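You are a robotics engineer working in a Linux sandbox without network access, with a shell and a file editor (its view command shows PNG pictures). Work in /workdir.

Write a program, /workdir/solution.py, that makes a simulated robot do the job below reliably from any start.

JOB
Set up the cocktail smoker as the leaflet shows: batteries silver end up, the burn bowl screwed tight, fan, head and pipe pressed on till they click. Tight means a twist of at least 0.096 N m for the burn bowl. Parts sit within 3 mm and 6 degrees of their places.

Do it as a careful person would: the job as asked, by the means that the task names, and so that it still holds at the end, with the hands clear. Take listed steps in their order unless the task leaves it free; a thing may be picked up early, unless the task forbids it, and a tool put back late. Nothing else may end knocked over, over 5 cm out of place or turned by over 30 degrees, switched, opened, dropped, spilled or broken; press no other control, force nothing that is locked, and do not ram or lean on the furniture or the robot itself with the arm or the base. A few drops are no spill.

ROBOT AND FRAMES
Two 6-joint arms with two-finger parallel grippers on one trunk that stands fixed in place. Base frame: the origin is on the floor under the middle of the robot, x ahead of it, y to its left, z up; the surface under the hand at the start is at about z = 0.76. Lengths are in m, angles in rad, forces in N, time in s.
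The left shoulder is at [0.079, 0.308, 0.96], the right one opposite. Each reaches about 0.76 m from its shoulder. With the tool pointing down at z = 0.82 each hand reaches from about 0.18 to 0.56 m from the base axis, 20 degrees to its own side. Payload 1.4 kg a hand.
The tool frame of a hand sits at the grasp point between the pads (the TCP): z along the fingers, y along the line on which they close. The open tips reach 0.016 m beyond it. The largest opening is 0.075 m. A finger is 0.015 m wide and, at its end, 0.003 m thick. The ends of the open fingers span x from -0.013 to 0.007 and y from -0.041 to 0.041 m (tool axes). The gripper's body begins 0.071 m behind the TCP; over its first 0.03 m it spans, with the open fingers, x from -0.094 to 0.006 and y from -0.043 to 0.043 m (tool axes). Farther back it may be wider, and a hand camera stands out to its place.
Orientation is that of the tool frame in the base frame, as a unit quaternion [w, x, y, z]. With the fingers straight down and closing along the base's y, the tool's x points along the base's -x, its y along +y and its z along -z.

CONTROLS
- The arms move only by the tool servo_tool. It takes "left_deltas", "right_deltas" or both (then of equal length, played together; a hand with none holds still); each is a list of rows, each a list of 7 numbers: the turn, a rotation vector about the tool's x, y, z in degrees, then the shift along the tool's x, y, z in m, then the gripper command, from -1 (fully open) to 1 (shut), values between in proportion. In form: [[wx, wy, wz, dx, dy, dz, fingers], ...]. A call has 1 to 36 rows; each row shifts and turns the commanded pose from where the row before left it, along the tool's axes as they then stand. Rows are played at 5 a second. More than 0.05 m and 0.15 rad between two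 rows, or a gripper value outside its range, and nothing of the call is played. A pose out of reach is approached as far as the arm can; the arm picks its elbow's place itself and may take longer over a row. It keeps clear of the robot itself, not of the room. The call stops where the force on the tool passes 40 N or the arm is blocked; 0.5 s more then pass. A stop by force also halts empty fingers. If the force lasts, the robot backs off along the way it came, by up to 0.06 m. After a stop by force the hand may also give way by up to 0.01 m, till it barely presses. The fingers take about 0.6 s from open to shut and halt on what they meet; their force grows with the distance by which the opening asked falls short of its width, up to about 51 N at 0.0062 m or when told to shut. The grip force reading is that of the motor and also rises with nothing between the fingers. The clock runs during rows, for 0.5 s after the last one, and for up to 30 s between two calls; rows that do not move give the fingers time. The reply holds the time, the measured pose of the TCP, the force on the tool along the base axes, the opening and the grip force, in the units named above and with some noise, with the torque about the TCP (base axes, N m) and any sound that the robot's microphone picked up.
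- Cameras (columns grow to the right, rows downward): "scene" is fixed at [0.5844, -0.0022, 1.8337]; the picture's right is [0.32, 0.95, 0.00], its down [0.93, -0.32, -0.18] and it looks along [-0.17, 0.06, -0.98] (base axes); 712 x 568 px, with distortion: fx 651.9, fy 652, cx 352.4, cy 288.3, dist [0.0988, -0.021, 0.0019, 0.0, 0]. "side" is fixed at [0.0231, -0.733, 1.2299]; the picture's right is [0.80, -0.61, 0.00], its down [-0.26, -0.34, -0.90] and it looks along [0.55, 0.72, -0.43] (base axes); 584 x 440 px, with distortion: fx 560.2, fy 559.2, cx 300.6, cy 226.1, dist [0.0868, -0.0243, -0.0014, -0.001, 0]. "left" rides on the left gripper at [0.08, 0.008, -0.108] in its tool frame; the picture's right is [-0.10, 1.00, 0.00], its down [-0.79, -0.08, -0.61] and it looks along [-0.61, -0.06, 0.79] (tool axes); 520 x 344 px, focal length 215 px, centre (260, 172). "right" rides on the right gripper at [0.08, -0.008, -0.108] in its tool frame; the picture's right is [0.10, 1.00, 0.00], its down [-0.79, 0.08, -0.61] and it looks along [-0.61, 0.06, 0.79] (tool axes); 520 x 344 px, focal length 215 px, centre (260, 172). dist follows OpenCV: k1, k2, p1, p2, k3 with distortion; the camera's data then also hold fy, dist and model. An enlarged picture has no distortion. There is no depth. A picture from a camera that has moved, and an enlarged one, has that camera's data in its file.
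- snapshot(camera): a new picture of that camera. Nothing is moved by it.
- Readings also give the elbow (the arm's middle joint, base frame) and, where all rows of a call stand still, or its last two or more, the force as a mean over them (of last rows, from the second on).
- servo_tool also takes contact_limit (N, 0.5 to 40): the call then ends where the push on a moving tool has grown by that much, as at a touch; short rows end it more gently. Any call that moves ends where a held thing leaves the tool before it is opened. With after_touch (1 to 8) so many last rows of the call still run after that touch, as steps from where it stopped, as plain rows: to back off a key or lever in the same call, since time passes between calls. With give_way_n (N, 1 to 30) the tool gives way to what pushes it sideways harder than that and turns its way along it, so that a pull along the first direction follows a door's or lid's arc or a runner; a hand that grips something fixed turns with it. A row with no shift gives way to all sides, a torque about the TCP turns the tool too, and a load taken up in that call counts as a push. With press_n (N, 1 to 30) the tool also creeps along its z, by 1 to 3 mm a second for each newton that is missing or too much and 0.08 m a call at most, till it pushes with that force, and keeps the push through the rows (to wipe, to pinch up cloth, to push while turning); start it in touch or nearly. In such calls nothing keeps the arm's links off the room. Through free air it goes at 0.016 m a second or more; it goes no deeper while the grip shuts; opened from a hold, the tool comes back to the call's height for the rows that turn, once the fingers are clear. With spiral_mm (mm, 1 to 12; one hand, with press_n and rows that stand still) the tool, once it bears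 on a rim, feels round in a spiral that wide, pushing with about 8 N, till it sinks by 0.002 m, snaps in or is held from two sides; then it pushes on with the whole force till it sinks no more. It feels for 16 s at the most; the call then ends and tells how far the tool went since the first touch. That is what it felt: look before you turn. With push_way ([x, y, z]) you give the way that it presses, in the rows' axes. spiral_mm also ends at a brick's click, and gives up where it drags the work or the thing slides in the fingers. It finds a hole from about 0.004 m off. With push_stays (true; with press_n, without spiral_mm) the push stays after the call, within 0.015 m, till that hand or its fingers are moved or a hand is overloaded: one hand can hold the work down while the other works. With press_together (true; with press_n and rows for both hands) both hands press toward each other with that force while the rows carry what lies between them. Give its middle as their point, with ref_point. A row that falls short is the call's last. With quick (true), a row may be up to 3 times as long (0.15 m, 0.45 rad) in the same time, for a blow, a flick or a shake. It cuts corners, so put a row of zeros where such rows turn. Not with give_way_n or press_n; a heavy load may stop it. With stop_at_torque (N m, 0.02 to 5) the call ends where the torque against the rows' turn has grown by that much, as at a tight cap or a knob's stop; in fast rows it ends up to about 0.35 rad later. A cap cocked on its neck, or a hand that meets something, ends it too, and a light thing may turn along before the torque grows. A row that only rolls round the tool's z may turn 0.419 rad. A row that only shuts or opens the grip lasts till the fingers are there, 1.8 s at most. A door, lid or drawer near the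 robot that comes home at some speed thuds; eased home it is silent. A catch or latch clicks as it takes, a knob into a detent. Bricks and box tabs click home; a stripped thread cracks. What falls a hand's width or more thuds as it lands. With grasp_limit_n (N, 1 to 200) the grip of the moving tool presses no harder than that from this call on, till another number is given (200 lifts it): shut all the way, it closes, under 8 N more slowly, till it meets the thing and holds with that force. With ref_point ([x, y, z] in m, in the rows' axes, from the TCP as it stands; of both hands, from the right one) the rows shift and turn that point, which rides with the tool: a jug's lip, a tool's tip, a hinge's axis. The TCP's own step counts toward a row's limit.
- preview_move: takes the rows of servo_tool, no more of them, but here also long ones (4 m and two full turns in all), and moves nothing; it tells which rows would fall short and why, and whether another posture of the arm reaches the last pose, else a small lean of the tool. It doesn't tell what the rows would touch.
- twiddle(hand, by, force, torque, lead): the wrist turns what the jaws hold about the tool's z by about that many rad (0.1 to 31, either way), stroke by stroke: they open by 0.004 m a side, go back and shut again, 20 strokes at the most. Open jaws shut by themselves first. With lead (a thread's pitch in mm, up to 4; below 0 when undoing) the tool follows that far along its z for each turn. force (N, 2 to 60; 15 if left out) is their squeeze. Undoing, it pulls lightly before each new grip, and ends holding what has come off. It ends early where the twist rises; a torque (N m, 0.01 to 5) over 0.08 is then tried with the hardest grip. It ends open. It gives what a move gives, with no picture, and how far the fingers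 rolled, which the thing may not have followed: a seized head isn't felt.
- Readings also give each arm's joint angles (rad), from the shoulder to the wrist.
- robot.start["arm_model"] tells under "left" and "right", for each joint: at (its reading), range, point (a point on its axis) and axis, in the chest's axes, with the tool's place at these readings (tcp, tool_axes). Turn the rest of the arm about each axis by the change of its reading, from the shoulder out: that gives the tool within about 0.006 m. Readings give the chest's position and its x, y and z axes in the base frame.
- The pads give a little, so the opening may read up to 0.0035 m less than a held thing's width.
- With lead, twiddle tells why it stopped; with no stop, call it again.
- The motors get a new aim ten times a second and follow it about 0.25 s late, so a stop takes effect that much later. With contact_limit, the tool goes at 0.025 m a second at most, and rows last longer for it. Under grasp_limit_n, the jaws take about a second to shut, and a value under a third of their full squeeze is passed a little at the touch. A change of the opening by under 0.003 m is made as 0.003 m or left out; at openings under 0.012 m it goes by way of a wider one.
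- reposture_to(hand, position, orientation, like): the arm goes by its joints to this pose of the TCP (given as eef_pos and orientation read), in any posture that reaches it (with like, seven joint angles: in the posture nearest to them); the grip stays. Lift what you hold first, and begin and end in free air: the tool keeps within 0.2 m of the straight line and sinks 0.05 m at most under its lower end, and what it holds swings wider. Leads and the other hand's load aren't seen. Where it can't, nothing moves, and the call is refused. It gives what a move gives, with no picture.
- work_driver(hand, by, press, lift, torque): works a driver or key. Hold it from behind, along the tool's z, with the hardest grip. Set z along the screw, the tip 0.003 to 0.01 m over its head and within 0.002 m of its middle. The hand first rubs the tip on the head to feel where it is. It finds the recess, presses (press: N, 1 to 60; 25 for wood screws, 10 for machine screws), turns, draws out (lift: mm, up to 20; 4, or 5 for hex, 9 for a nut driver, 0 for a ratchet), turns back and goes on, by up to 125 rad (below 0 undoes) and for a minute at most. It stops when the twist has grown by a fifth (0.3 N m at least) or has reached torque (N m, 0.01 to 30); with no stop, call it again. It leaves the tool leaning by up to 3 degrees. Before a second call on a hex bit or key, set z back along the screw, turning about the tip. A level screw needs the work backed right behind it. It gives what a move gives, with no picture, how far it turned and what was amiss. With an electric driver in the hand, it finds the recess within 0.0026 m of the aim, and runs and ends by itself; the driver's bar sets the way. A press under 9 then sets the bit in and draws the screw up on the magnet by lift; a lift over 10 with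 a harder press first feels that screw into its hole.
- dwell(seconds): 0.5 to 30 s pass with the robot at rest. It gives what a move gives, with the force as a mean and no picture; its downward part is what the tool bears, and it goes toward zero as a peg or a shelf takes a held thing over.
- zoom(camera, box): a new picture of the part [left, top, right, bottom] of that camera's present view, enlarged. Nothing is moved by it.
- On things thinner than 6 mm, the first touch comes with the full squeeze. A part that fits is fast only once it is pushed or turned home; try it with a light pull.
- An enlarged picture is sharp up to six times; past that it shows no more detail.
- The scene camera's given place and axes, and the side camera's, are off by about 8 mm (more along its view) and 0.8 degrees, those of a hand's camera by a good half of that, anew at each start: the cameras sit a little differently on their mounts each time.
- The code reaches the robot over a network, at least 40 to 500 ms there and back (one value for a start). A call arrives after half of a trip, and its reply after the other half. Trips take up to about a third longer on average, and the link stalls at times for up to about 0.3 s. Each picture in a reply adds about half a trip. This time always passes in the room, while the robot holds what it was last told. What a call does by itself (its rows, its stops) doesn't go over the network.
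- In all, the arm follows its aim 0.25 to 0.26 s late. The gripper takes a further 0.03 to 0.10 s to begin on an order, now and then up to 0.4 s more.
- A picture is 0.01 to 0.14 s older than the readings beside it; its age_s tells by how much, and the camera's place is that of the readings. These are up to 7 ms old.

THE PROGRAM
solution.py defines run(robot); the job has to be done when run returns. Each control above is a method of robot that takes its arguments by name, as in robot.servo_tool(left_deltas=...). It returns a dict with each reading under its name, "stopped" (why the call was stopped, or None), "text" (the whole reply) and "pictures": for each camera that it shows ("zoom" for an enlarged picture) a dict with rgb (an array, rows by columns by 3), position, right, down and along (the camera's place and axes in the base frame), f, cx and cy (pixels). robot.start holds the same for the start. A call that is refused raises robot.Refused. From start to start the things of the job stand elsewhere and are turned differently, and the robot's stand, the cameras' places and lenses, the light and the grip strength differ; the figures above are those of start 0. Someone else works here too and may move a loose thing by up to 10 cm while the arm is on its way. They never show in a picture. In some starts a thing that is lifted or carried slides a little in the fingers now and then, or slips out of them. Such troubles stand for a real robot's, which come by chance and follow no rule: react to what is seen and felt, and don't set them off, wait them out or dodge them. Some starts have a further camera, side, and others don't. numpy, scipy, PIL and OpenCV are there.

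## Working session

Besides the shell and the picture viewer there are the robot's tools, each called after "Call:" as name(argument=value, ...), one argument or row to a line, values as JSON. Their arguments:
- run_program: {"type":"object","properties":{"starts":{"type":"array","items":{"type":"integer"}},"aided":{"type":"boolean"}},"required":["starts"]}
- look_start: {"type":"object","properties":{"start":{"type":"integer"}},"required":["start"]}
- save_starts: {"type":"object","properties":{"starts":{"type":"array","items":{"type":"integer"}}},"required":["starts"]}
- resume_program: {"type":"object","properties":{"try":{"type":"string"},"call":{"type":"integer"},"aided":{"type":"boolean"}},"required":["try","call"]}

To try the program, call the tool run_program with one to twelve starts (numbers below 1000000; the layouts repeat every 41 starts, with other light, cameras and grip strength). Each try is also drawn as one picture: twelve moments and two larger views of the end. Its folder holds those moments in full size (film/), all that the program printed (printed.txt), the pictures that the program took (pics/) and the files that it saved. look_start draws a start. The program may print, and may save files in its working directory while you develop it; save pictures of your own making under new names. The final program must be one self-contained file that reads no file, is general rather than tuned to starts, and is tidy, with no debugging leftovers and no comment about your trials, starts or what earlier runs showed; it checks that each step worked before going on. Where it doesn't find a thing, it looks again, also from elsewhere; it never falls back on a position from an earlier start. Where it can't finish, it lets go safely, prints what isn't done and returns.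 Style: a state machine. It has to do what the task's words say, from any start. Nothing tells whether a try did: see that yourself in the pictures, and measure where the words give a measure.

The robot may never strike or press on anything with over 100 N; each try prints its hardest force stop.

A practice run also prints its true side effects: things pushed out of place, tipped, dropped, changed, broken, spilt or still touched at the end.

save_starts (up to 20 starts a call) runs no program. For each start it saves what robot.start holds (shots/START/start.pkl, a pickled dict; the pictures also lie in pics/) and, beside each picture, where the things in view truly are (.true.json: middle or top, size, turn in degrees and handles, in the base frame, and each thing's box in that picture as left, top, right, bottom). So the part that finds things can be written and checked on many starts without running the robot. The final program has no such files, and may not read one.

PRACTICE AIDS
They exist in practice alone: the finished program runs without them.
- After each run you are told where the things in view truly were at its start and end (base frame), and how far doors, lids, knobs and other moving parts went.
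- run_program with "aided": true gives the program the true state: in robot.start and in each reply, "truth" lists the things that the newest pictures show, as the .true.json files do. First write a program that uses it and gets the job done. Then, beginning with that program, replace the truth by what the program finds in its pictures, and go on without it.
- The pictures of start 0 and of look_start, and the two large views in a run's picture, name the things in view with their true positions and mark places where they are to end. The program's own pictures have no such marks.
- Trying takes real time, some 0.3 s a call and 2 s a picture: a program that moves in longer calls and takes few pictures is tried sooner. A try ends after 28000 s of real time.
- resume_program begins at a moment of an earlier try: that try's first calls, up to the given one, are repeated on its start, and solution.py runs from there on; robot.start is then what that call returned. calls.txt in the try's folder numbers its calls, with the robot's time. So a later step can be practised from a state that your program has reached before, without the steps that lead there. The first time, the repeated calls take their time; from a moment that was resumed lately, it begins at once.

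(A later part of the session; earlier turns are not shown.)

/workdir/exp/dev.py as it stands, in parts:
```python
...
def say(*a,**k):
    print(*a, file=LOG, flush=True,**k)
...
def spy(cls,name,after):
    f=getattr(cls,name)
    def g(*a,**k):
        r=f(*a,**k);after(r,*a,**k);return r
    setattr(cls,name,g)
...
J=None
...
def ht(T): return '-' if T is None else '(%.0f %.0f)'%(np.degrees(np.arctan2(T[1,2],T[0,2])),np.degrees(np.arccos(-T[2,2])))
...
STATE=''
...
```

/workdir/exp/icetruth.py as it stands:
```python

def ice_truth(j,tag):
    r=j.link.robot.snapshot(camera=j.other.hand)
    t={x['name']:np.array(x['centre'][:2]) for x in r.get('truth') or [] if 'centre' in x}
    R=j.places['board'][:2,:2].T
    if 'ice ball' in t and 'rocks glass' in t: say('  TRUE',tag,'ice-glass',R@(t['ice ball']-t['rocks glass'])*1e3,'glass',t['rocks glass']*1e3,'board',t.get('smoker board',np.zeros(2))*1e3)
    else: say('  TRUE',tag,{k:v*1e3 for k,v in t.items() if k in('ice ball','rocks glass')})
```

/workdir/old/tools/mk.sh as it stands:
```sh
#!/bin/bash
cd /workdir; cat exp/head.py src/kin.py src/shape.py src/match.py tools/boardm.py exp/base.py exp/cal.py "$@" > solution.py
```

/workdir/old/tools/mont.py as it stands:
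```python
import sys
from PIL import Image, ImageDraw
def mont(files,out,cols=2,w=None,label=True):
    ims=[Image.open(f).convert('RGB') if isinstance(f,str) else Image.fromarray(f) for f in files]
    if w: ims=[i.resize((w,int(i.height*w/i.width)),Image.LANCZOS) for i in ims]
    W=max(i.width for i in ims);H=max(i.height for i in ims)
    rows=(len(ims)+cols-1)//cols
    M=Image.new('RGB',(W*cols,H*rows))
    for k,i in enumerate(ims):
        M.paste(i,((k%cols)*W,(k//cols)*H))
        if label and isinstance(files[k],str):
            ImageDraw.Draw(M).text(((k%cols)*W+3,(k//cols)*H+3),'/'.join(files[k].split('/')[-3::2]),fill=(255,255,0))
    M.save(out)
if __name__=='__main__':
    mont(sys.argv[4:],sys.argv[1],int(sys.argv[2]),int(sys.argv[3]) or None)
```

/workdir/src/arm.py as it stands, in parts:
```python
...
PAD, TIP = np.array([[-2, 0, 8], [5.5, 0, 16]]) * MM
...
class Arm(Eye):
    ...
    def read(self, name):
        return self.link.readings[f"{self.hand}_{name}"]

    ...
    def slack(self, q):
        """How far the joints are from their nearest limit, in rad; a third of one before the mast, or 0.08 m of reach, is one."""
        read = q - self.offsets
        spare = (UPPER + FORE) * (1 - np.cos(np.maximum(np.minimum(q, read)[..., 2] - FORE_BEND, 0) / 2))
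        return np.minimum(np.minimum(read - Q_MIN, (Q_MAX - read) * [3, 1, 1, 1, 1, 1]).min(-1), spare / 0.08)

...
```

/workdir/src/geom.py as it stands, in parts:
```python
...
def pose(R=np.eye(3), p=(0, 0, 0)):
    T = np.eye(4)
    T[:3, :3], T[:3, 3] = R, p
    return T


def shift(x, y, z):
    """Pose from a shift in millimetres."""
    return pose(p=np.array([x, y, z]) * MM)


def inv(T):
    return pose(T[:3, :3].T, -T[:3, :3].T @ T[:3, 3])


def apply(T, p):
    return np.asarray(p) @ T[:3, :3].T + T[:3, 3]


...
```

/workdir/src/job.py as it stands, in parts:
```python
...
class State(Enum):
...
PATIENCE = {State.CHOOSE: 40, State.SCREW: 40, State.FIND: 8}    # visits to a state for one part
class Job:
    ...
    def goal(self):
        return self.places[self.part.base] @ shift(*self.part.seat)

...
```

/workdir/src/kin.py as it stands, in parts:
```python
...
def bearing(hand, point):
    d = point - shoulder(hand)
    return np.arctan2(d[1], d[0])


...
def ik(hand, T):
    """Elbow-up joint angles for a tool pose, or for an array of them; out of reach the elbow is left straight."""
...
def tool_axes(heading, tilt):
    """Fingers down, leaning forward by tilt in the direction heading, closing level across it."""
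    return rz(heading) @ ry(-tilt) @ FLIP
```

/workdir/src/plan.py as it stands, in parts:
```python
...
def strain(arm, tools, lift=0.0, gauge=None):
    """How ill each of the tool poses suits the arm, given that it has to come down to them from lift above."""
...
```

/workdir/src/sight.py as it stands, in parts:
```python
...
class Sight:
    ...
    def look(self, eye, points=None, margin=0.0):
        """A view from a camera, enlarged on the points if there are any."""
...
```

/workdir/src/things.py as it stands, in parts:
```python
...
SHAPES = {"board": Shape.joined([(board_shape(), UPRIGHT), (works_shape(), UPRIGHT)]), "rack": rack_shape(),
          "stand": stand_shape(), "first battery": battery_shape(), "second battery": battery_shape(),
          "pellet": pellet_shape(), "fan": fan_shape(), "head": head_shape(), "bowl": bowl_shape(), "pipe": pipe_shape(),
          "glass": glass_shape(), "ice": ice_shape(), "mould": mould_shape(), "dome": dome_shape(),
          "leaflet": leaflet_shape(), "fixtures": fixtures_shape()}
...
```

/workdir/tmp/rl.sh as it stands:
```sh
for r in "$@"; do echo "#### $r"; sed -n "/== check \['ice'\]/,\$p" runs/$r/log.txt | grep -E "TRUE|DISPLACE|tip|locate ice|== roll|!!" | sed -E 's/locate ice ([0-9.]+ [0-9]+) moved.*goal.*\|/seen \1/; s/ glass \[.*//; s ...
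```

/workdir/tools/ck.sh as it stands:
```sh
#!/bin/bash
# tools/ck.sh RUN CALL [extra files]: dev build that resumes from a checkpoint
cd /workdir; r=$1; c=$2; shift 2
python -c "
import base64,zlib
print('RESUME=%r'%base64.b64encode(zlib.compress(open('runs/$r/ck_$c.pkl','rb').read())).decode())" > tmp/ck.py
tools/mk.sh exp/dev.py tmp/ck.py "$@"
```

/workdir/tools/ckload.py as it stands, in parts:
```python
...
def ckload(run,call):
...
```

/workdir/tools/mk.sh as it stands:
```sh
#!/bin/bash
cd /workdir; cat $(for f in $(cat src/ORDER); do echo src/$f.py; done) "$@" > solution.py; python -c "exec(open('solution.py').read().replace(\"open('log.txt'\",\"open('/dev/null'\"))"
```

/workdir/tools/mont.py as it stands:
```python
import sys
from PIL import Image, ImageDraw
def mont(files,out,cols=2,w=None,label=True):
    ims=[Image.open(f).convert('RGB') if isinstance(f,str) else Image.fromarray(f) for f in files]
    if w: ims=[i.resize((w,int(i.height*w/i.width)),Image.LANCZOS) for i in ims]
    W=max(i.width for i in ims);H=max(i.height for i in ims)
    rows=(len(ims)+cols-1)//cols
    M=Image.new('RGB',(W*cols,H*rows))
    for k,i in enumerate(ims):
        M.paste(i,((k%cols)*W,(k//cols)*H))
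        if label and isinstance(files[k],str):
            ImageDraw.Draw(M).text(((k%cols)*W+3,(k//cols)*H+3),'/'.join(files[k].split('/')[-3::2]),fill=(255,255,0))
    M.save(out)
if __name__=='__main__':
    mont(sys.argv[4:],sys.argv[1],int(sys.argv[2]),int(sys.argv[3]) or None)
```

```bash
cd /workdir && for s in 137 138 143 62 141 149; do sed -n "/== check \['ice'\]/,\$p" runs/058_start$s/log.txt | grep -E "TRUE|DISPLACE|locate ice|!!" | sed -E 's/locate ice ([0-9.]+) [0-9]+ moved.*goal.*\| ([-0-9.]+ [-0-9.]+).*/seen(\2)/; s/ glass \[.*//; s/ice-glass//; s/TRUE//; s/  +/ /g' | tr '\n' ' ' | sed 's/DISPLACE/\n   DISPLACE/g'; echo; echo "^^ $s"; done
```

```text
 seen(-0.9 -0.5)  CHOOSE [-1.01 -0.99]  
   DISPLACE by [1.4 3.75 0. ]  at once [1.04 2.99]  seen(0.5 3.2)  ROLL [1.04 2.99]  seen(-0.9 -4.1)  ROLL [-1.06 -3.98]  seen(-1.6 -4.4)  ROLL [-2.05 -3.98]  seen(-1.0 -4.3)  ROLL [-1.06 -3.98]  seen(-1.1 -4.9)  ROLL [-1.07 -3.98]  seen(-0.7 -4.3)  CHOOSE [-1.06 -3.98]  
   DISPLACE by [-3.03 -2.62 0. ]  at once [-2.06 -3.97]  seen(-2.1 -4.4)  ROLL [-2.06 -3.97]  seen(-1.2 -4.9)  ROLL [-1.07 -3.98]  seen(-1.1 -4.5)  ROLL [-1.05 -3.99]  seen(-1.1 -5.1)  ROLL [-1.07 -3.98]  seen(-1.4 -4.4)  ROLL [-1.06 -3.98]  seen(-1.7 -4.6)  CHOOSE [-1.06 -3.98]  
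   DISPLACE by [ 3.83 -1.15 0. ]  at once [-3.05 -2.95]  seen(-3.5 -3.2)  ROLL [-3.05 -2.95]  seen(-1.3 -5.2)  ROLL [-1.04 -2.99]  seen(-1.3 -5.3)  ROLL [-1.04 -2.99]  seen(-1.4 -4.3)  ROLL [-1.04 -2.98]  seen(-1.7 -4.9)  ROLL [-1.06 -3.98]  seen(-1.0 -4.6)  CHOOSE [-1.05 -2.98]  after dome [-1.05 -2.98] 
^^ 137
 seen(0.1 1.3)  CHOOSE [-0.09 1. ]  
   DISPLACE by [-0.19 4. 0. ]  at once [-0.36 3.98]  seen(-0.2 4.2)  ROLL [-0.36 3.98]  seen(-0.3 -0.6)  CHOOSE [-0.91 -1.08]  
   DISPLACE by [-0.41 -3.98 0. ]  at once [-1.64 -4.16]  seen(-1.5 -3.9)  ROLL [-1.64 -4.16]  seen(0.4 0.9)  CHOOSE [-0.09 1. ]  
   DISPLACE by [ 3.78 -1.29 0. ]  at once [2.91 1.25]  seen(3.7 1.9)  ROLL [2.91 1.25]  seen(1.0 0.3)  CHOOSE [0. 0.]  after dome [0. 0.] 
^^ 138
 seen(-0.2 0.7)  CHOOSE [-0.07 1. ]  
   DISPLACE by [2.41 3.2 0. ]  at once [-1.75 -4.12]  seen(-1.9 -4.4)  ROLL [-1.75 -4.12]  seen(-2.5 -4.2)  ROLL [-1.74 -4.12]  seen(-2.9 -4.6)  ROLL [-1.74 -4.12]  seen(-2.4 -4.1)  ROLL [-1.74 -4.12]  seen(-2.2 -4.3)  ROLL [-1.73 -4.12]  seen(-1.8 -3.4)  CHOOSE [-0.73 -4.06]  
   DISPLACE by [-3.95 0.65 0. ]  at once [ 0.32 -4.99]  seen(0.3 -4.6)  ROLL [ 0.32 -4.99]  seen(-0.2 0.9)  CHOOSE [0. 0.]  
   DISPLACE by [ 3.38 -2.14 0. ]  at once [ 3.05 -0.82]  seen(2.7 0.2)  ROLL [ 3.05 -0.82]  seen(-2.7 -4.3)  ROLL [-1.8 -3.12]  seen(-2.0 -4.3)  ROLL [-1.81 -3.12]  seen(-2.2 -4.1)  ROLL [-1.81 -3.12]  seen(-2.5 -3.9)  ROLL [-1.8 -3.12]  seen(-2.3 -4.7)  CHOOSE [-1.8 -3.13]  after dome [-1.81 -3.12] 
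^^ 143
 seen(0.6 0.9)  CHOOSE [1.07 0.93]  
   DISPLACE by [ 1.31 -3.78 0. ]  at once [ 1.77 -3.14]  seen(1.1 -3.7)  ROLL [ 1.77 -3.14]  seen(1.7 0.1)  CHOOSE [2.07 0.86]  
   DISPLACE by [3.64 1.65 0. ]  at once [3.14 1.76]  seen(3.8 2.0)  ROLL [3.14 1.76]  seen(0.8 -2.1)  ROLL [ 0.93 -1.07]  seen(0.0 1.3)  CHOOSE [1.07 0.92]  
   DISPLACE by [-3.82 -1.18 0. ]  at once [-3.91 1.3 ]  seen(-4.1 0.9)  ROLL [-3.91 1.3 ]  seen(-0.7 0.6)  CHOOSE [-0.92 1.07]  after dome [-0.91 1.08] 
^^ 62
 seen(0.8 1.1)  CHOOSE [1.03 0.97]  
   DISPLACE by [-1.99 3.47 0. ]  at once [0.13 4. ]  seen(-0.9 4.2)  ROLL [0.13 4. ]  seen(0.2 1.1)  CHOOSE [1.03 0.97]  
   DISPLACE by [ 0.55 -3.96 0. ]  at once [ 1.94 -2.06]  seen(1.7 -1.7)  ROLL [ 1.94 -2.06]  seen(1.0 0.8)  CHOOSE [2.03 0.94]  
   DISPLACE by [ 3.95 -0.62 0. ]  at once [ 3.96 -1.13]  seen(3.7 -1.2)  ROLL [ 3.96 -1.13]  seen(0.2 0.2)  CHOOSE [ 1. -0.03]  after dome [ 1. -0.04] 
^^ 141
 seen(1.4 0.2)  CHOOSE [ 1. -0.07]  
   DISPLACE by [-2.08 -3.41 0. ]  at once [-1.21 -2.92]  seen(-1.3 -3.9)  ROLL [-1.21 -2.92]  seen(-0.0 0.6)  CHOOSE [0.07 1. ]  
   DISPLACE by [3.68 1.56 0. ]  at once [3.14 1.78]  seen(3.7 2.4)  ROLL [3.14 1.78]  seen(0.0 -1.6)  CHOOSE [-0.07 -1. ]  
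   DISPLACE by [-1.51 3.71 0. ]  at once [-0.78 3.06]  seen(-0.1 3.1)  ROLL [-0.78 3.06]  seen(-0.8 0.4)  CHOOSE [-1. 0.07]  after dome [-1. 0.07] 
^^ 149
```

```bash
cd /workdir && for s in 137 143 138 30; do echo "### $s"; grep " roll " runs/058_start$s/trace.txt | head -22 | cut -c1-200; done; cat tools/ckload.py; grep -A8 "== roll" runs/058_start137/log.txt | head -40 | cut -c1-150
```

```text
### 137
213 roll left 4 part  lag [ -4. -19.   7.  -3.  -5.   2.] way [-1 -1  1 -1 -1  1] sag [ 1. -5. -5.  4. -2.  1.] F [3.8, -1.7, 1.0] M [0.0, 0.04, -0.02] w 0.0
214 roll left 6 part  lag [-3. 12.  8. -8.  5. -4.] way [-1  1  1 -1  1 -1] sag [ 1. -5. -5.  4. -2.  1.] F [0.3, -0.2, 0.6] M [0.02, 0.04, 0.01] w 0.0
215 roll left 11 part  lag [-5. 13. -6.  7.  2. -3.] way [-1  1  1 -1  1 -1] sag [ 1. -5. -5.  4. -2.  1.] F [-1.0, 0.9, 0.9] M [0.0, 0.01, 0.03] w 0.0
216 roll left 12 part  lag [-5. 21. 10. 21.  0. -3.] way [-1  1  1 -1  1 -1] sag [ 1. -4. -7.  6. -3.  1.] F [1.2, -0.1, 2.1] M [0.0, 0.03, 0.05] w 0.0
217 roll left 11 part  lag [  2. -12.  13.   6.   2.   6.] way [ 1 -1  1 -1  1  1] sag [ 1. -4. -7.  6. -3.  1.] F [3.3, -0.4, 1.6] M [0.03, 0.0, 0.02] w 0.0
218 roll left 8 part  lag [  0. -16.  -8.   2.  -1.   5.] way [ 1 -1 -1  1  1  1] sag [ 1. -4. -7.  6. -3.  1.] F [-0.1, 0.4, -1.9] M [0.0, -0.03, -0.04] w 0.0
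219 roll left 9 part  lag [  4. -16.  -8.   4.   4.   5.] way [ 1 -1 -1  1  1  1] sag [ 1. -4. -7.  6. -3.  1.] F [0.4, 0.2, -1.4] M [-0.06, 0.0, -0.01] w 0.0
230 roll left 4 part  lag [ -4. -10.   6.  -3.  -4.  -5.] way [-1 -1  1 -1 -1 -1] sag [ 1. -4. -7.  6. -3.  1.] F [0.8, -0.1, -0.7] M [0.01, -0.03, 0.05] w 0.0
231 roll left 6 part  lag [-2. 12.  6. -8.  6. -3.] way [-1  1  1 -1  1 -1] sag [ 1. -4. -7.  6. -3.  1.] F [-1.2, 0.1, 0.3] M [0.0, 0.02, -0.02] w 0.0
232 roll left 11 part  lag [-5. 15. -5.  4.  4. -4.] way [-1  1  1 -1  1 -1] sag [ 1. -4. -7.  6. -3.  1.] F [0.2, -1.0, 1.3] M [0.0, 0.01, 0.03] w 0.0
233 roll left 12 part  lag [-2. 22. 11. 13.  5.  1.] way [-1  1  1 -1  1 -1] sag [ 1. -2. -9.  7. -2.  1.] F [0.6, 0.5, 2.4] M [0.0, -0.01, 0.02] w 0.0
234 roll left 13 part  lag [-4. 18. -6. 11. -6. -4.] way [-1  1 -1  1 -1 -1] sag [ 1. -2. -9.  7. -2.  1.] F [-3.3, 1.9, 0.0] M [-0.02, -0.05, 0.02] w 0.0
235 roll left 8 part  lag [ -2. -21.  -2.   3.  -3.  -1.] way [-1 -1 -1  1 -1 -1] sag [ 1. -2. -9.  7. -2.  1.] F [1.1, -0.5, -0.5] M [-0.02, -0.02, 0.01] w 0.0
236 roll left 9 part  lag [ -5. -16.  -9.   9.  -8.  -1.] way [-1 -1 -1  1 -1 -1] sag [ 1. -2. -9.  7. -2.  1.] F [-0.3, -0.7, -0.4] M [-0.01, -0.04, 0.04] w 0.0
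247 roll left 4 part  lag [ -5. -30.  30. -19.   3.   5.] way [-1 -1  1 -1  1  1] sag [ 1. -2. -9.  7. -2.  1.] F [5.2, -2.8, 1.5] M [-0.03, 0.02, -0.02] w 0.0
248 roll left 6 part  lag [ -4. -16.  13. -11.   2.   5.] way [-1 -1  1 -1  1  1] sag [ 1. -2. -9.  7. -2.  1.] F [2.9, -2.3, 0.1] M [0.01, 0.01, -0.06] w 0.0
249 roll left 11 part  lag [-3. 12. -5.  1.  8.  6.] way [-1  1  1 -1  1  1] sag [ 1. -2. -9.  7. -2.  1.] F [-1.0, 0.2, 0.1] M [0.01, -0.02, 0.0] w 0.0
250 roll left 11 part  lag [-2. 11.  4. -5. 11.  8.] way [-1  1  1 -1  1  1] sag [ 1. -2. -9.  6. -1.  1.] F [-0.2, 0.0, 0.0] M [0.01, 0.03, -0.02] w 0.0
251 roll left 12 part  lag [-3. 21. 11. 18.  9.  7.] way [-1  1  1 -1  1  1] sag [ 2. -3. -7.  4.  1.  2.] F [1.0, -0.1, 2.8] M [-0.01, -0.01, -0.04] w 0.0
252 roll left 13 part  lag [ -6.  18. -12.  16.   3.   5.] way [-1  1 -1  1  1  1] sag [ 2. -3. -7.  4.  1.  2.] F [-2.9, 0.9, 0.3] M [-0.01, -0.02, -0.03] w 0.0
253 roll left 8 part  lag [ -3. -18.  -7.  10.   1.   0.] way [-1 -1 -1  1  1  1] sag [ 2. -3. -7.  4.  1.  2.] F [0.8, -0.3, -0.3] M [-0.02, -0.04, -0.02] w 0.0
254 roll left 9 part  lag [ -3. -15. -11.   8.   4.   8.] way [-1 -1 -1  1  1  1] sag [ 2. -3. -7.  4.  1.  2.] F [0.5, 0.1, -1.1] M [0.0, 0.0, -0.01] w 0.0
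### 143
204 roll left 4 part  lag [ -2.  17. -16.  10.  -5.  -3.] way [-1  1 -1  1 -1 -1] sag [-0. -2. -5. -0.  1. -1.] F [-1.7, 1.3, -0.3] M [0.01, -0.03, 0.04] w 0.0
205 roll left 6 part  lag [ 2. 18.  1. -3. -8.  0.] way [ 1  1  1 -1 -1  1] sag [-0. -2. -5. -0.  1. -1.] F [-0.5, -0.3, 0.6] M [0.06, 0.01, 0.04] w 0.0
206 roll left 11 part  lag [ 4. 16. -1.  1. -7.  4.] way [ 1  1  1 -1 -1  1] sag [-0. -2. -5. -0.  1. -1.] F [0.6, 0.6, 1.2] M [0.06, 0.0, -0.02] w 0.0
207 roll left 11 part  lag [ 4. 15. -8.  3. -5.  3.] way [ 1  1  1 -1 -1  1] sag [-1. -1. -6.  1.  0. -1.] F [-3.4, 2.1, -1.1] M [0.02, -0.02, 0.01] w 0.0
208 roll left 11 part  lag [ 4. 16.  1. -5. -6.  3.] way [ 1  1  1 -1 -1  1] sag [-1. -0. -8.  3.  0. -1.] F [-0.7, 0.7, 0.6] M [0.03, -0.01, 0.0] w 0.0
209 roll left 12 part  lag [ 2. 24. 12.  8. -5.  3.] way [ 1  1  1 -1 -1  1] sag [-1.  0. -8.  2.  0. -1.] F [-2.5, 1.7, 2.6] M [-0.01, -0.02, 0.0] w 0.0
210 roll left 14 part  lag [ 5. 17. -3.  7. -3.  3.] way [ 1  1 -1  1 -1  1] sag [-1.  0. -8.  2.  0. -1.] F [-1.7, 2.1, 0.3] M [0.01, -0.04, -0.09] w 0.0
211 roll left 8 part  lag [  4. -20.   4.  -6.  -4.   0.] way [ 1 -1 -1  1 -1  1] sag [-1.  0. -8.  2.  0. -1.] F [-0.2, 0.6, -1.0] M [0.01, -0.04, 0.0] w 0.0
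212 roll left 9 part  lag [  3.  -2.  21. -12.  -6.   0.] way [ 1  1 -1  1 -1  1] sag [-1.  0. -8.  2.  0. -1.] F [-6.3, 4.4, -1.9] M [0.02, -0.03, 0.01] w 0.0
223 roll left 4 part  lag [ -4. -25.  26. -20.   5.  -6.] way [-1 -1  1 -1  1 -1] sag [-1.  0. -8.  2.  0. -1.] F [3.3, -2.4, 0.7] M [0.03, 0.03, -0.03] w 0.0
224 roll left 6 part  lag [  3. -13.  -2.  -3.   3.  -6.] way [ 1 -1  1 -1  1 -1] sag [-1.  0. -8.  2.  0. -1.] F [3.7, -2.1, -0.5] M [0.01, 0.03, 0.0] w 0.0
225 roll left 11 part  lag [ 4. 12. -3.  1.  4. -5.] way [ 1  1  1 -1  1 -1] sag [-1.  0. -8.  2.  0. -1.] F [0.3, -0.1, 1.2] M [0.0, 0.0, -0.02] w 0.0
226 roll left 12 part  lag [ 3. 26. 11.  6.  4. -2.] way [ 1  1  1 -1  1 -1] sag [-1. -0. -8.  3. -0. -1.] F [-2.3, 1.3, 2.3] M [-0.02, 0.01, 0.03] w 0.0
227 roll left 14 part  lag [ 4. 15. -5. 14.  4.  3.] way [ 1  1 -1  1  1  1] sag [-1. -0. -8.  3. -0. -1.] F [-3.6, 1.5, -1.0] M [-0.02, 0.0, -0.03] w 0.0
228 roll left 8 part  lag [  4. -16.   4.  -3.   3.   2.] way [ 1 -1 -1  1  1  1] sag [-1. -0. -8.  3. -0. -1.] F [-0.6, 0.5, -1.2] M [-0.01, -0.01, -0.03] w 0.0
229 roll left 9 part  lag [  3.  20. -29.  22.   5.   5.] way [ 1  1 -1  1  1  1] sag [-1. -0. -8.  3. -0. -1.] F [-2.5, 0.5, -0.2] M [-0.03, -0.02, -0.04] w 0.0
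240 roll left 4 part  lag [ -6. -12.  -6.   3. -14.  -9.] way [-1 -1  1 -1 -1 -1] sag [-1. -0. -8.  3. -0. -1.] F [3.8, -2.0, -0.1] M [-0.01, 0.0, 0.06] w 0.0
241 roll left 6 part  lag [ -5.   9.   2.  -6. -10.  -5.] way [-1  1  1 -1 -1 -1] sag [-1. -0. -8.  3. -0. -1.] F [-2.9, 1.4, -0.4] M [-0.03, 0.0, 0.04] w 0.0
242 roll left 11 part  lag [ -4.  10.  -1.   1. -10.  -8.] way [-1  1  1 -1 -1 -1] sag [-1. -0. -8.  3. -0. -1.] F [-0.9, 0.6, -0.2] M [-0.04, -0.01, 0.05] w 0.0
243 roll left 11 part  lag [ -3.   8.   3. -10.  -8.  -5.] way [-1  1  1 -1 -1 -1] sag [ 0. -2. -8.  4. -2. -2.] F [-0.8, 0.0, 1.1] M [0.0, -0.01, 0.02] w 0.0
244 roll left 11 part  lag [ -1.  14. -13.   5.  -5.  -4.] way [-1  1  1 -1 -1 -1] sag [ 1. -4. -5. -1. -2. -1.] F [-4.0, 2.4, 0.8] M [0.04, -0.01, 0.02] w 0.0
245 roll left 11 part  lag [-3. 18. -8.  3. -8. -5.] way [-1  1  1 -1 -1 -1] sag [  2.  -2. -10.   2.  -1.  -1.] F [-0.2, -0.6, 1.2] M [0.03, 0.02, 0.03] w 0.0
### 138
198 roll left 4 part  lag [  4. -11.  -0.  -4.   3.   7.] way [ 1 -1  1 -1  1  1] sag [ -1.   1. -11.   5.  -0.  -1.] F [4.0, -1.6, 0.5] M [0.01, 0.0, -0.04] w 0.0
199 roll left 6 part  lag [  3.   4.  15. -11.  -5.   6.] way [ 1  1  1 -1 -1  1] sag [ -1.   1. -11.   5.  -0.  -1.] F [1.8, -0.8, 0.2] M [0.02, 0.0, -0.02] w 0.0
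200 roll left 11 part  lag [ 3. 11. -8.  6. -5.  6.] way [ 1  1  1 -1 -1  1] sag [ -1.   1. -11.   5.  -0.  -1.] F [0.7, -0.5, 0.6] M [0.04, 0.02, -0.04] w 0.0
201 roll left 11 part  lag [ 2. 10. -2. -2. -8.  8.] way [ 1  1  1 -1 -1  1] sag [ -2.  -0. -12.   7.  -0.  -0.] F [-3.6, 1.6, 0.6] M [0.05, 0.01, 0.02] w 0.0
202 roll left 12 part  lag [ 1. 21.  5.  3. -6.  7.] way [ 1  1  1 -1 -1  1] sag [ -2.  -2. -11.   5.  -1.   1.] F [-1.5, 1.2, 1.5] M [0.02, -0.01, 0.01] w 0.0
203 roll left 12 part  lag [ 2. -7.  5. -2. -1.  5.] way [ 1 -1  1 -1  1  1] sag [ -2.  -2. -11.   5.  -1.   1.] F [2.9, -0.5, 1.1] M [0.03, 0.05, -0.01] w 0.0
204 roll left 8 part  lag [  4. -16.  -6.   1.   6.   6.] way [ 1 -1 -1  1  1  1] sag [ -2.  -2. -11.   5.  -1.   1.] F [-0.4, 0.3, -1.5] M [-0.05, -0.05, 0.0] w 0.0
205 roll left 9 part  lag [  3. -10. -19.  16.   4.   6.] way [ 1 -1 -1  1  1  1] sag [ -2.  -2. -11.   5.  -1.   1.] F [0.3, -0.4, -0.8] M [-0.04, -0.03, -0.04] w 0.0
236 roll left 4 part  lag [-4. 13. -6.  1. -8. -5.] way [-1  1  1 -1 -1 -1] sag [  1.  -1. -13.   5.   1.   0.] F [0.0, -0.3, 0.3] M [-0.01, -0.04, 0.0] w 0.0
237 roll left 6 part  lag [-3. 15. -1. -3. -8. -4.] way [-1  1  1 -1 -1 -1] sag [  1.  -1. -13.   5.   1.   0.] F [1.4, -0.5, 0.3] M [-0.02, 0.04, 0.01] w 0.0
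238 roll left 11 part  lag [-4. 15.  4. -2. -8. -7.] way [-1  1  1 -1 -1 -1] sag [  1.  -1. -13.   5.   1.   0.] F [-0.6, 0.1, 0.8] M [-0.03, 0.01, -0.02] w 0.0
239 roll left 11 part  lag [-3. 18. -8.  7. -7. -6.] way [-1  1  1 -1 -1 -1] sag [ 1.  1. -6.  3. -2. -1.] F [0.8, 0.5, 1.0] M [0.04, 0.02, 0.02] w 0.0
240 roll left 12 part  lag [-3. 24.  6.  9. -5. -2.] way [-1  1  1 -1 -1 -1] sag [ 1.  2. -8.  5. -2. -2.] F [-0.7, 0.2, 1.9] M [0.02, 0.0, 0.0] w 0.0
241 roll left 13 part  lag [-4. 22. -8. 17. -8. -6.] way [-1  1 -1  1 -1 -1] sag [ 1.  2. -8.  5. -2. -2.] F [-2.9, 0.3, 0.4] M [0.01, -0.05, 0.02] w 0.0
242 roll left 8 part  lag [ -1. -14.  -8.  13.  -0.  -6.] way [-1 -1 -1  1 -1 -1] sag [ 1.  2. -8.  5. -2. -2.] F [1.8, -1.0, -0.1] M [-0.03, -0.04, 0.04] w 0.0
243 roll left 9 part  lag [ -3. -11. -10.   4.  -7.  -6.] way [-1 -1 -1  1 -1 -1] sag [ 1.  2. -8.  5. -2. -2.] F [-1.6, 0.6, -2.0] M [0.02, -0.02, 0.01] w 0.0
273 roll left 4 part  lag [-1. -4. -9.  8. -2. -7.] way [-1 -1  1 -1 -1 -1] sag [ 1. -0. -7.  3. -2.  0.] F [1.7, -1.3, -0.1] M [-0.03, -0.01, 0.01] w 0.0
274 roll left 6 part  lag [  2.   8.  12. -12.   3.  -5.] way [ 1  1  1 -1  1 -1] sag [ 1. -0. -7.  3. -2.  0.] F [-0.7, 0.6, 0.6] M [0.0, 0.01, 0.0] w 0.0
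275 roll left 11 part  lag [  3.  12. -15.  11.   3.  -6.] way [ 1  1  1 -1  1 -1] sag [ 1. -0. -7.  3. -2.  0.] F [0.4, 0.1, 0.4] M [-0.02, 0.0, -0.02] w 0.0
276 roll left 11 part  lag [ 3. 15. -7.  2.  5. -5.] way [ 1  1  1 -1  1 -1] sag [ -1.  -2. -16.  12.  -2.  -1.] F [-2.5, 2.0, -0.2] M [0.02, 0.01, 0.01] w 0.0
277 roll left 11 part  lag [ 2. 15. -2.  0.  1. -5.] way [ 1  1  1 -1  1 -1] sag [ -1.  -1. -15.  10.  -2.  -1.] F [-0.5, 0.0, 0.1] M [-0.01, -0.01, 0.04] w 0.0
278 roll left 11 part  lag [  4.  17. -13.   5.   1.  -5.] way [ 1  1  1 -1  1 -1] sag [ -2.  -0. -13.   8.  -3.  -1.] F [-1.5, 1.4, 0.2] M [-0.02, -0.01, 0.01] w 0.0
### 30
187 roll left 4 part  lag [  1. -17.   7.  -6.   1.  -3.] way [ 0 -1  1 -1 -1 -1] sag [ 2. -3. -4.  3.  1. -1.] F [1.3, 0.3, -0.2] M [-0.02, 0.02, 0.0] w 0.0
188 roll left 6 part  lag [ 1. 18.  2. -1.  4.  0.] way [ 0  1  1 -1  1  1] sag [ 2. -3. -4.  3.  1. -1.] F [-0.2, 0.4, 1.2] M [-0.01, 0.03, 0.02] w 0.0
189 roll left 11 part  lag [ 4. 17. -4.  4.  4.  3.] way [ 1  1  1 -1  1  1] sag [ 2. -3. -4.  3.  1. -1.] F [-0.5, 0.2, 0.8] M [0.0, 0.01, -0.04] w 0.0
190 roll left 12 part  lag [ 2. 25.  2.  7.  0.  2.] way [ 1  1  1 -1  1  1] sag [ 1. -1. -6.  4.  0. -1.] F [-2.3, 0.8, 1.9] M [-0.04, -0.02, -0.04] w 0.0
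191 roll left 8 part  lag [  4. -10.  13.   2.   3.   7.] way [ 1 -1  1 -1  1  1] sag [ 1. -1. -6.  4.  0. -1.] F [2.7, -0.2, 0.9] M [-0.04, 0.01, -0.01] w 0.0
192 roll left 8 part  lag [  5. -14. -13.   9.   6.   4.] way [ 1 -1 -1  1  1  1] sag [ 1. -1. -6.  4.  0. -1.] F [0.6, 0.4, -1.5] M [0.01, -0.02, 0.02] w 0.0
193 roll left 9 part  lag [  3. -22.  -5.   1.   4.   1.] way [ 1 -1 -1  1  1  1] sag [ 1. -1. -6.  4.  0. -1.] F [0.3, 1.0, -1.6] M [-0.04, -0.03, 0.0] w 0.0
242 roll left 4 part  lag [ -2.  12. -13.   6.  -5.  -9.] way [-1  1 -1 -1 -1 -1] sag [-0. -4. -6.  2.  4.  1.] F [-5.7, 1.3, -1.2] M [0.01, -0.03, -0.01] w 0.0
243 roll left 6 part  lag [ 4.  9. -4. -2. -4. -8.] way [ 1  1  1 -1 -1 -1] sag [-0. -4. -6.  2.  4.  1.] F [-3.2, 1.3, -0.2] M [-0.01, 0.01, 0.01] w 0.0
244 roll left 11 part  lag [ 6. 10. -3.  2. -2. -6.] way [ 1  1  1 -1 -1 -1] sag [-0. -4. -6.  2.  4.  1.] F [1.3, -0.1, 0.0] M [-0.01, 0.0, 0.02] w 0.0
245 roll left 12 part  lag [ 4. 17. 14. -7. -1. -4.] way [ 1  1  1 -1 -1 -1] sag [-0. -4. -7.  4.  4.  0.] F [-0.9, 0.1, 2.8] M [0.0, -0.01, 0.03] w 0.0
246 roll left 12 part  lag [-3. 11.  5. -5. -5. -7.] way [-1  1 -1  1 -1 -1] sag [-0. -4. -7.  4.  4.  0.] F [-2.0, 0.3, 0.4] M [0.01, -0.01, 0.0] w 0.0
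247 roll left 8 part  lag [ -0. -18.  -9.   1.   1.  -4.] way [-1 -1 -1  1 -1 -1] sag [-0. -4. -7.  4.  4.  0.] F [-0.6, -0.4, -0.9] M [0.03, -0.02, 0.02] w 0.0
248 roll left 9 part  lag [-2. 14. -9.  3.  0. -2.] way [-1  1 -1  1 -1 -1] sag [-0. -4. -7.  4.  4.  0.] F [-3.6, 0.9, -0.8] M [-0.01, 0.0, 0.01] w 0.0
277 roll left 4 part  lag [  5. -18.  10.  -8.   6.  -5.] way [ 1 -1  1 -1  1 -1] sag [-0. -5. -6.  2.  3. -1.] F [3.6, -1.5, 0.9] M [0.0, 0.0, 0.02] w 0.0
278 roll left 6 part  lag [ 3. 16. -0.  1. -1. -4.] way [ 1  1  1 -1 -1 -1] sag [-0. -5. -6.  2.  3. -1.] F [0.6, -0.2, 1.2] M [0.04, 0.02, 0.0] w 0.0
279 roll left 11 part  lag [ 5. 13. -2.  3. -5. -3.] way [ 1  1  1 -1 -1 -1] sag [-0. -5. -6.  2.  3. -1.] F [0.5, 0.4, 0.5] M [0.03, 0.02, 0.02] w 0.0
280 roll left 11 part  lag [ 5. 11. -0. -2. -3. -3.] way [ 1  1  1 -1 -1 -1] sag [ 0. -4. -7.  4.  2. -0.] F [-1.9, 1.2, 1.0] M [0.04, -0.03, 0.02] w 0.0
281 roll left 12 part  lag [ 3. 21.  4. 16. -2. -3.] way [ 1  1  1 -1 -1 -1] sag [ 0. -3. -7.  3.  2.  0.] F [-1.1, 1.1, 2.4] M [0.02, 0.0, 0.02] w 0.0
282 roll left 9 part  lag [-4. -8.  9.  2. -1. -5.] way [-1 -1  1 -1 -1 -1] sag [ 0. -3. -7.  3.  2.  0.] F [1.8, -0.6, 1.6] M [0.0, 0.03, 0.08] w 0.0
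283 roll left 8 part  lag [ -3. -18.  -2.  -2.  -3.  -5.] way [-1 -1 -1  1 -1 -1] sag [ 0. -3. -7.  3.  2.  0.] F [-1.4, -0.3, -0.4] M [-0.01, -0.05, 0.03] w 0.0
284 roll left 9 part  lag [ -0. -13. -11.   9.   1.  -4.] way [-1 -1 -1  1 -1 -1] sag [ 0. -3. -7.  3.  2.  0.] F [1.6, -0.7, -1.5] M [0.01, -0.02, 0.04] w 0.0
exec(open('/workdir/tools/env.py').read())
class Fake:
    class Refused(Exception): pass
def ckload(run,call):
    c=pickle.load(open(f'/workdir/runs/{run}/ck_{call}.pkl','rb'))
    for p in c['start']['pictures'].values(): p['rgb']=np.zeros(p['rgb'],np.uint8)
    r=Fake();r.start=c['start'];j=Job(r);j.link.readings=c['readings']
    def un(x):
        if isinstance(x,tuple) and len(x) and isinstance(x[0],str):
            if x[0]=='@cnt': return Counter({State[k]:v for k,v in x[1].items()})
            if x[0]=='@arm': return j.arms[x[1]]
            if x[0]=='@nt': return globals()[x[1]](*[un(v) for v in x[2]])
        return x
    for h,a in j.arms.items(): a.__dict__.update(c['arms'][h])
    j.places.update(c['places']);j.sight.scene.mount=c['scene']
    j.__dict__.update({k:un(v) for k,v in c['job'].items() if k!='clicked'})
    if 'head' not in j.todo: j.sight.landmark=LANDMARKS['head' if 'dome' in j.todo else 'dome']
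    return j
def put(j,arm,q,width=None):
    T=fk(arm.hand,q-arm.offsets);x,y,z,w=Rotation.from_matrix(T[:3,:3]).as_quat()
    j.link.readings[arm.hand+'_eef_pos']=T[:3,3];j.link.readings[arm.hand+'_orientation']=[w,x,y,z]
    if width is not None: j.link.readings[arm.hand+'_grip_width']=width*MM;arm.opening=width
def fmt(x): return '[%.1f %.1f %.1f | %.1f %.1f %.1f]'%(*np.degrees(x[:3]),*(x[3:]*1e3))
def ht(T): return '-' if T is None else '(%.0f %.0f)'%(np.degrees(np.arctan2(T[1,2],T[0,2])),np.degrees(np.arccos(-T[2,2])))
def segs(hand,q):
    T,p,_=chain(hand,q)
    return dict(upper=(p[1],p[2]),fore=(p[2],p[3]),wrist=(p[3],p[4]),motor=(p[4],apply(T,[-.044,0,-.08])),cam=(apply(T,[.09,0,-.12]),apply(T,[0,0,-.12])),fing=(apply(T,[-.044,0,-.08]),T[:3,3]))
def sdist(a,b):
    A=np.linspace(*a,15);B=np.linspace(*b,15);return np.linalg.norm(A[:,None]-B,axis=2).min()
def near(a,qa,b,qb,n=3):
    A,B=segs(a,qa),segs(b,qb)
    return ' '.join('%d %s-%s'%x for x in sorted((round(sdist(A[i],B[k])*1e3),i,k) for i in A for k in B if not(i==k=='fing'))[:n])
def parkq(a):
    spot=np.array([.2,.44*SIDE[a.hand],1.08]);return ik(a.hand,pose(tool_axes(bearing(a.hand,spot),.55),spot))
== roll ['ice'] t 296.2 real 599 call 212
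  set board [556.88  48.39 762.87] -89.1
  settle True [-0.03 -0.23  0.31]
== check ['ice'] t 318.1 real 626 call 219
  grip (75.0,) 74.9 0.0
  locate ice 0.73 96 moved [-0.2 0.1 0.6 deg | -0.9 -4.1 0.0 mm] goal [-0.2 0.1 0.6 deg | -0.9 -4.1 -39.0 mm] 2
  TRUE ROLL ice-glass [-1.06 -3.98] glass [554.  96.] board [553.  34.]
== roll ['ice'] t 320.1 real 639 call 229
  set board [554.57  45.7  763.13] -89.3
  settle True [-0.65 -0.56  1.07]
== check ['ice'] t 342.6 real 665 call 236
  grip (75.0,) 75.1 0.1
  locate ice 0.75 96 moved [-1.6 0.7 -0.1 deg | -1.6 -4.4 -0.1 mm] goal [-1.6 0.7 -0.1 deg | -1.6 -4.4 -39.1 mm] 2
  TRUE ROLL ice-glass [-2.05 -3.98] glass [554.  96.] board [553.  34.]
== roll ['ice'] t 344.4 real 677 call 246
  set board [556.26  48.06 763.14] -89.1
  settle True [-0.02 -0.27  1.16]
== check ['ice'] t 370.0 real 706 call 254
  grip (75.0,) 74.9 0.0
  locate ice 0.72 96 moved [-0.1 0.1 0.6 deg | -1.0 -4.3 -0.1 mm] goal [-0.1 0.1 0.6 deg | -1.0 -4.3 -39.1 mm] 2
  TRUE ROLL ice-glass [-1.06 -3.98] glass [554.  96.] board [553.  34.]
== roll ['ice'] t 372.0 real 719 call 264
  set board [556.32  48.16 762.98] -89.0
  settle True [ 0.72 -0.32  0.52]
== check ['ice'] t 394.6 real 747 call 271
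  grip (75.0,) 74.9 0.1
  locate ice 0.76 96 moved [-1.9 0.7 -0.2 deg | -1.1 -4.9 -0.1 mm] goal [-1.9 0.7 -0.2 deg | -1.1 -4.9 -39.1 mm] 2
  TRUE ROLL ice-glass [-1.07 -3.98] glass [554.  96.] board [553.  34.]
== roll ['ice'] t 396.7 real 760 call 281
  set board [555.95  47.74 762.94] -89.1
  settle True [0.04 0.56 0.34]
== check ['ice'] t 419.6 real 787 call 288
  grip (75.0,) 74.9 0.1
  locate ice 0.71 96 moved [-0.1 0.1 0.6 deg | -0.7 -4.3 0.1 mm] goal [-0.1 0.1 0.6 deg | -0.7 -4.3 -38.9 mm] 2
  TRUE CHOOSE ice-glass [-1.06 -3.98] glass [554.  96.] board [553.  34.]
  DISPLACE by [-3.03 -2.62  0.  ]
  set board [556.2   47.91 763.01] -89.1
--
== roll ['ice'] t 446.2 real 838 call 316
  set board [555.91  47.88 763.07] -89.1
```

```bash
cd /workdir && cat > tmp/tl.py <<'E'
exec(open('/workdir/tools/ckload.py').read())
import glob,re
for s in (143,137,134,138,141,62,149,30):
    log=open(f'/workdir/runs/058_start{s}/log.txt').read()
    c=re.findall(r"== check \['ice'\].*call (\d+)",log)[1]
    j=ckload(f'058_start{s}',c);arm=j.arm
    point=apply(j.goal@shift(0,0,1),[0,0,0])
    tilts=np.radians(np.arange(10,56,5))
    tools=np.array([pose(tool_axes(bearing(arm.hand,point),t),point)@pose(p=-TIP) for t in tilts])
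    cost=strain(arm,tools,0.02)+5*tilts
    k=cost.argmin();q=ik(arm.hand,tools[k])
    print(s,'tilt',np.degrees(tilts[k]),'cost',cost.round(1),'slack',arm.slack(ik(arm.hand,tools)).round(2),'q',q.round(2),'off',np.degrees(arm.offsets).round(1))
E
python tmp/tl.py; cat tools/env.py; for s in 137 143; do grep -E "fingers left" runs/058_start$s/log.txt; done
```

```text
143 tilt 29.999999999999996 cost [inf inf 7.7 2.7 2.6 3.1 3.5 3.9 4.4 4.8] slack [-0.03 -0.03  0.18  0.45  0.73  1.01  1.28  1.4   1.28  1.18] q [0.44 0.83 1.23 0.56 1.57 0.  ] off [-1.8 -0.7  1.6  1.1 -1.8 -4. ]
137 tilt 25.0 cost [inf inf 3.5 2.2 2.6 3.1 3.5 3.9 4.4 4.8] slack [-0.02  0.09  0.36  0.64  0.92  1.2   1.38  1.31  1.2   1.1 ] q [ 0.37  0.86  1.16  0.69  1.57 -0.  ] off [-2.2 -0.5  1.2  1.4 -1.7 -2.2]
134 tilt 25.0 cost [inf inf 3.1 2.2 2.6 3.1 3.5 3.9 4.4 4.8] slack [-0.02  0.11  0.38  0.66  0.94  1.21  1.38  1.3   1.19  1.08] q [0.45 0.85 1.17 0.68 1.57 0.  ] off [-0.3 -0.5  1.1 -0.1 -1.2  1.3]
138 tilt 20.0 cost [inf 5.9 1.7 2.2 2.6 3.1 3.5 3.9 4.4 4.8] slack [0.   0.25 0.53 0.81 1.07 1.24 1.33 1.21 1.1  1.  ] q [ 0.46  0.91  1.05  0.83  1.57 -0.  ] off [ 1.7  0.6 -0.8  0.1  2.3 -2. ]
141 tilt 20.0 cost [inf 2.7 1.7 2.2 2.6 3.1 3.5 3.9 4.4 4.8] slack [0.11 0.38 0.66 0.91 1.08 1.25 1.29 1.17 1.06 0.97] q [0.38 0.85 1.16 0.78 1.57 0.  ] off [-0.9 -0.3  0.5 -0.9  0.8  1.9]
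62 tilt 20.0 cost [inf 3.8 1.7 2.2 2.6 3.1 3.5 3.9 4.4 4.8] slack [0.06 0.33 0.61 0.86 1.03 1.2  1.3  1.18 1.08 0.98] q [0.32 0.87 1.12 0.8  1.57 0.  ] off [-0.1 -0.1 -0.2 -3.1  0.8  0.7]
149 tilt 14.999999999999998 cost [3.5 1.3 1.7 2.2 2.6 3.1 3.5 3.9 4.4 4.8] slack [0.33 0.6  0.81 0.97 1.14 1.3  1.18 1.07 0.96 0.87] q [0.34 0.87 1.11 0.9  1.57 0.  ] off [ 0.9  0.4 -0.3 -0.3  2.1 -4.2]
30 tilt 14.999999999999998 cost [1.4 1.3 1.7 2.2 2.6 3.1 3.5 3.9 4.4 4.8] slack [0.45 0.67 0.84 1.   1.16 1.26 1.14 1.03 0.93 0.83] q [0.26 0.81 1.21 0.86 1.57 0.  ] off [-0.5 -0.2  0.5 -0.2  0.2  2.2]
import pickle,time,os,sys,json
for f in open('/workdir/src/ORDER').read().split():
    exec(compile(open('/workdir/src/'+f+'.py').read(),f+'.py','exec'))
sys.path.insert(0,'/workdir/tools')
from mont import mont
np.set_printoptions(precision=2,suppress=True,linewidth=200)
def draw(view,items,crop=None,size=None,pad=25):
    """items: (shape,T,colour)"""
    trs=[(view.trace(s,T),c) for s,T,c in items]
    im=np.uint8(np.clip(view.rgb,0,255));o=np.zeros(2);k=1
    if crop is not None:
        px=np.vstack([trs[i][0].pixels for i in crop])
        if len(px):
            c=(px.min(0)+px.max(0))/2;r=(px.max(0)-px.min(0)).max()/2+pad
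            o=np.maximum(c-r,0).astype(int);e=(c+r).astype(int);im=im[o[1]:e[1],o[0]:e[0]]
    if size:
        k=size/max(im.shape[:2]);im=cv2.resize(im,None,fx=k,fy=k,interpolation=cv2.INTER_CUBIC if k>1 else cv2.INTER_AREA)
    im=np.ascontiguousarray(im)
    for t,c in trs:
        for p in t.pixels:
            q=np.round((p-o+.5)*k-.5).astype(int)
            if 0<=q[0]<im.shape[1]-1 and 0<=q[1]<im.shape[0]-1: im[q[1]:q[1]+2,q[0]:q[0]+2]=c
    return im
NAMES={'oak pellet':'pellet','rocks glass':'glass','ice ball':'ice','smoke dome':'dome','fan wheel':'fan','smoker head':'head','burn bowl':'bowl','smoke pipe':'pipe','ice mould':'mould','smoker board':'board','leaflet':'leaflet'}
def true_poses(truth):
    out={};nb=0
    for t in truth:
        n=NAMES.get(t['name'])
        if t['name']=='battery': n=('first battery','second battery')[nb];nb+=1
        if t['name']=='parts holder': n='rack' if t['size'][2]<.04 else 'stand'
        if n is None or 'centre' not in t: continue
        out[n]=pose(rz(np.radians(t['yaw']+(180 if n=='stand' else 0))),[*t['centre'][:2],t['foot_top_z'][0]])
    if 'rack' not in out and 'pellet' in out: out['rack']=out['pellet']@shift(-52,0,-14)
    if 'stand' not in out and 'pipe' in out: out['stand']=out['pipe']@shift(0,0,-14)
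    return out
def load(run):
    out=[];f=open(f'/workdir/runs/{run}/views.pkl','rb')
    while f.peek(1): out+=pickle.load(f)
    for e in out:
        vs=[]
        for p in e['views']:
            v=View(p,p['camera']);v.blockers=[(SHAPES[n] if n in SHAPES else hand_shape(n),T) for n,T in p['blockers']];vs.append(v)
        e['views']=vs
    return out
def show(entries,out='tmp/a.png',cols=3,size=520,pick=None):
    ims=[]
    for e in entries:
        for k,v in enumerate(e['views']):
            if pick is None or k in pick:
                im=draw(v,[(SHAPES[n] if n in SHAPES else finger_shape(n),T,c) for (n,T),c in zip(e['fits'],[(255,0,255),(0,255,0),(0,255,255)])],None,size)
                im=np.ascontiguousarray(im[::-1,::-1]);cv2.putText(im,e['tag'],(3,14),0,.5,(255,255,0),1);ims.append(im)
    mont(ims,out,cols)
def per_edge(pairs,shape,label=''):
    """pairs: (view,T)"""
    import copy
    for k,e in enumerate(shape.edges):
        s=copy.copy(shape);s.edges=[e];sup=[];off=[];sup0=[]
        for v,T in pairs:
            b=v.blockers;v.blockers=[x for x in b if x[0] is not shape];t=v.trace(s,T);v.blockers=b
            if not len(t.pixels): continue
            o,w=v.edges_near(t,5);l=np.minimum(w*2,1)*np.exp(-.5*(o/1.2)**2);sup+=list(l.max(1))
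            j=(w*np.exp(-.5*(o/3)**2)).argmax(1);i=np.arange(len(j));ok=w[i,j]>.2;off+=list((o[i,j]/t.scale*1e3)[ok])
            o,w=v.edges_near(t._replace(tints=t.tints*0),5);sup0+=list((np.minimum(w*2,1)*np.exp(-.5*(o/1.2)**2)).max(1))
        p=e[0](np.array([100,-200,200.]))[0]
        if sup: print(label,k,'z %.1f..%.1f x %.0f..%.0f'%(p[:,2].min(),p[:,2].max(),p[:,0].min(),p[:,0].max()),e[1],'n',len(sup),'sup %.2f plain %.2f'%(np.mean(sup),np.mean(sup0)),'off',np.percentile(off,[25,50,75]) if off else '')
  fingers left 0.82 428 [0.4 0.2 -0.2 deg | -0.3 -1.5 3.6 mm] sd [0.1 0.1 0.1 deg | 0.1 0.0 0.2 mm]
  fingers left 0.84 408 [0.1 0.3 -0.2 deg | 8.3 0.7 -2.0 mm] sd [0.1 0.1 0.1 deg | 0.1 0.0 0.2 mm]
```

```bash
cd /workdir && cat > exp/rollsee.py <<'E'

ONLY=['ice']
SHOT=[0]
def on_tip(r,a,aims,**k):
    if J and J.todo[:1]==['ice'] and STATE in('roll','check') and a.opening==0:
        tip=apply(inv(J.goal@shift(0,0,1)),apply(a.tool,TIP))*1e3
        say('    tip',tip,'F',np.array(a.read('force')),ht(a.tool))
        if tip[2]<25 and SHOT[0]<24:
            v=J.sight.look(J.other,apply(J.goal@shift(0,0,-30),SHAPES['ice'].points),0.012)
            cv2.imwrite('see_%02d.png'%SHOT[0],v.rgb[::-1,::-1,::-1]);SHOT[0]+=1
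            ice_truth(J,'shot %d'%(SHOT[0]-1))
spy(Arm,'play',on_tip)
PATIENCE[State.ROLL]=2
E
tools/ck.sh 058_start137 219 exp/icetruth.py exp/rollsee.py
```

```text
(no output)
```

Call:
resume_program(
  try="058_start137",
  call=219,
  aided=true,
)

```text
start 137: the program ran to its end; ended at 370 s after 43 calls; force stops 0; side effects: none; picture: runs/059_start137/film.png
truly, at the start (base frame, m): battery middle [0.525, -0.215, 0.799], turned -94.0 degrees; battery middle [0.522, -0.267, 0.799], turned -94.0 degrees; oak pellet middle [0.518, -0.319, 0.789], turned -94.0 degrees; rocks glass middle [0.418, 0.211, 0.792], turned -120.0 degrees; ice ball middle [0.438, 0.337, 0.783], turned -66.0 degrees; smoke dome middle [0.573, 0.257, 0.825], turned -95.0 degrees; fan wheel middle [0.372, -0.063, 0.767], turned -95.0 degrees; smoker head middle [0.422, -0.287, 0.782], turned -113.0 degrees; burn bowl middle [0.413, -0.377, 0.773], turned -110.0 degrees; smoke pipe middle [0.638, -0.295, 0.815], turned 100.0 degrees; smoker board middle [0.553, 0.034, 0.806], turned -91.0 degrees; shot glass middle [0.041, -0.818, 0.95], turned 179.0 degrees; ice mould middle [0.438, 0.337, 0.765], turned -66.0 degrees; top left island unit drawer middle [-0.013, -0.735, 0.783], slid to 0.0 (shut 0.0, open 0.475); hibiscus bottle middle [0.539, -0.693, 0.793], turned 2.0 degrees; parts holder middle [0.522, -0.267, 0.774], turned -94.0 degrees
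truly, at the end (base frame, m): battery middle [0.525, -0.215, 0.799], turned -94.0 degrees; battery middle [0.522, -0.267, 0.799], turned -94.0 degrees; oak pellet middle [0.518, -0.319, 0.789], turned -94.0 degrees; rocks glass middle [0.554, 0.096, 0.812], turned -138.0 degrees; ice ball middle [0.55, 0.097, 0.81], turned -99.0 degrees; smoke dome middle [0.573, 0.257, 0.825], turned -95.0 degrees; fan wheel middle [0.372, -0.063, 0.767], turned -95.0 degrees; smoker head middle [0.422, -0.287, 0.782], turned -113.0 degrees; burn bowl middle [0.413, -0.377, 0.773], turned -110.0 degrees; smoke pipe middle [0.638, -0.295, 0.815], turned 100.0 degrees; saucer middle [0.226, -0.811, 0.93], turned 179.0 degrees; ice mould middle [0.438, 0.337, 0.765], turned -66.0 degrees; shot glass middle [0.041, -0.818, 0.95], turned 179.0 degrees
truly, parts that move: top left island unit drawer slides from 0 (shut) to 475 (open) mm: 0 at the start, 0 to 0 on the way, 0 at the end
Not done: ice
```

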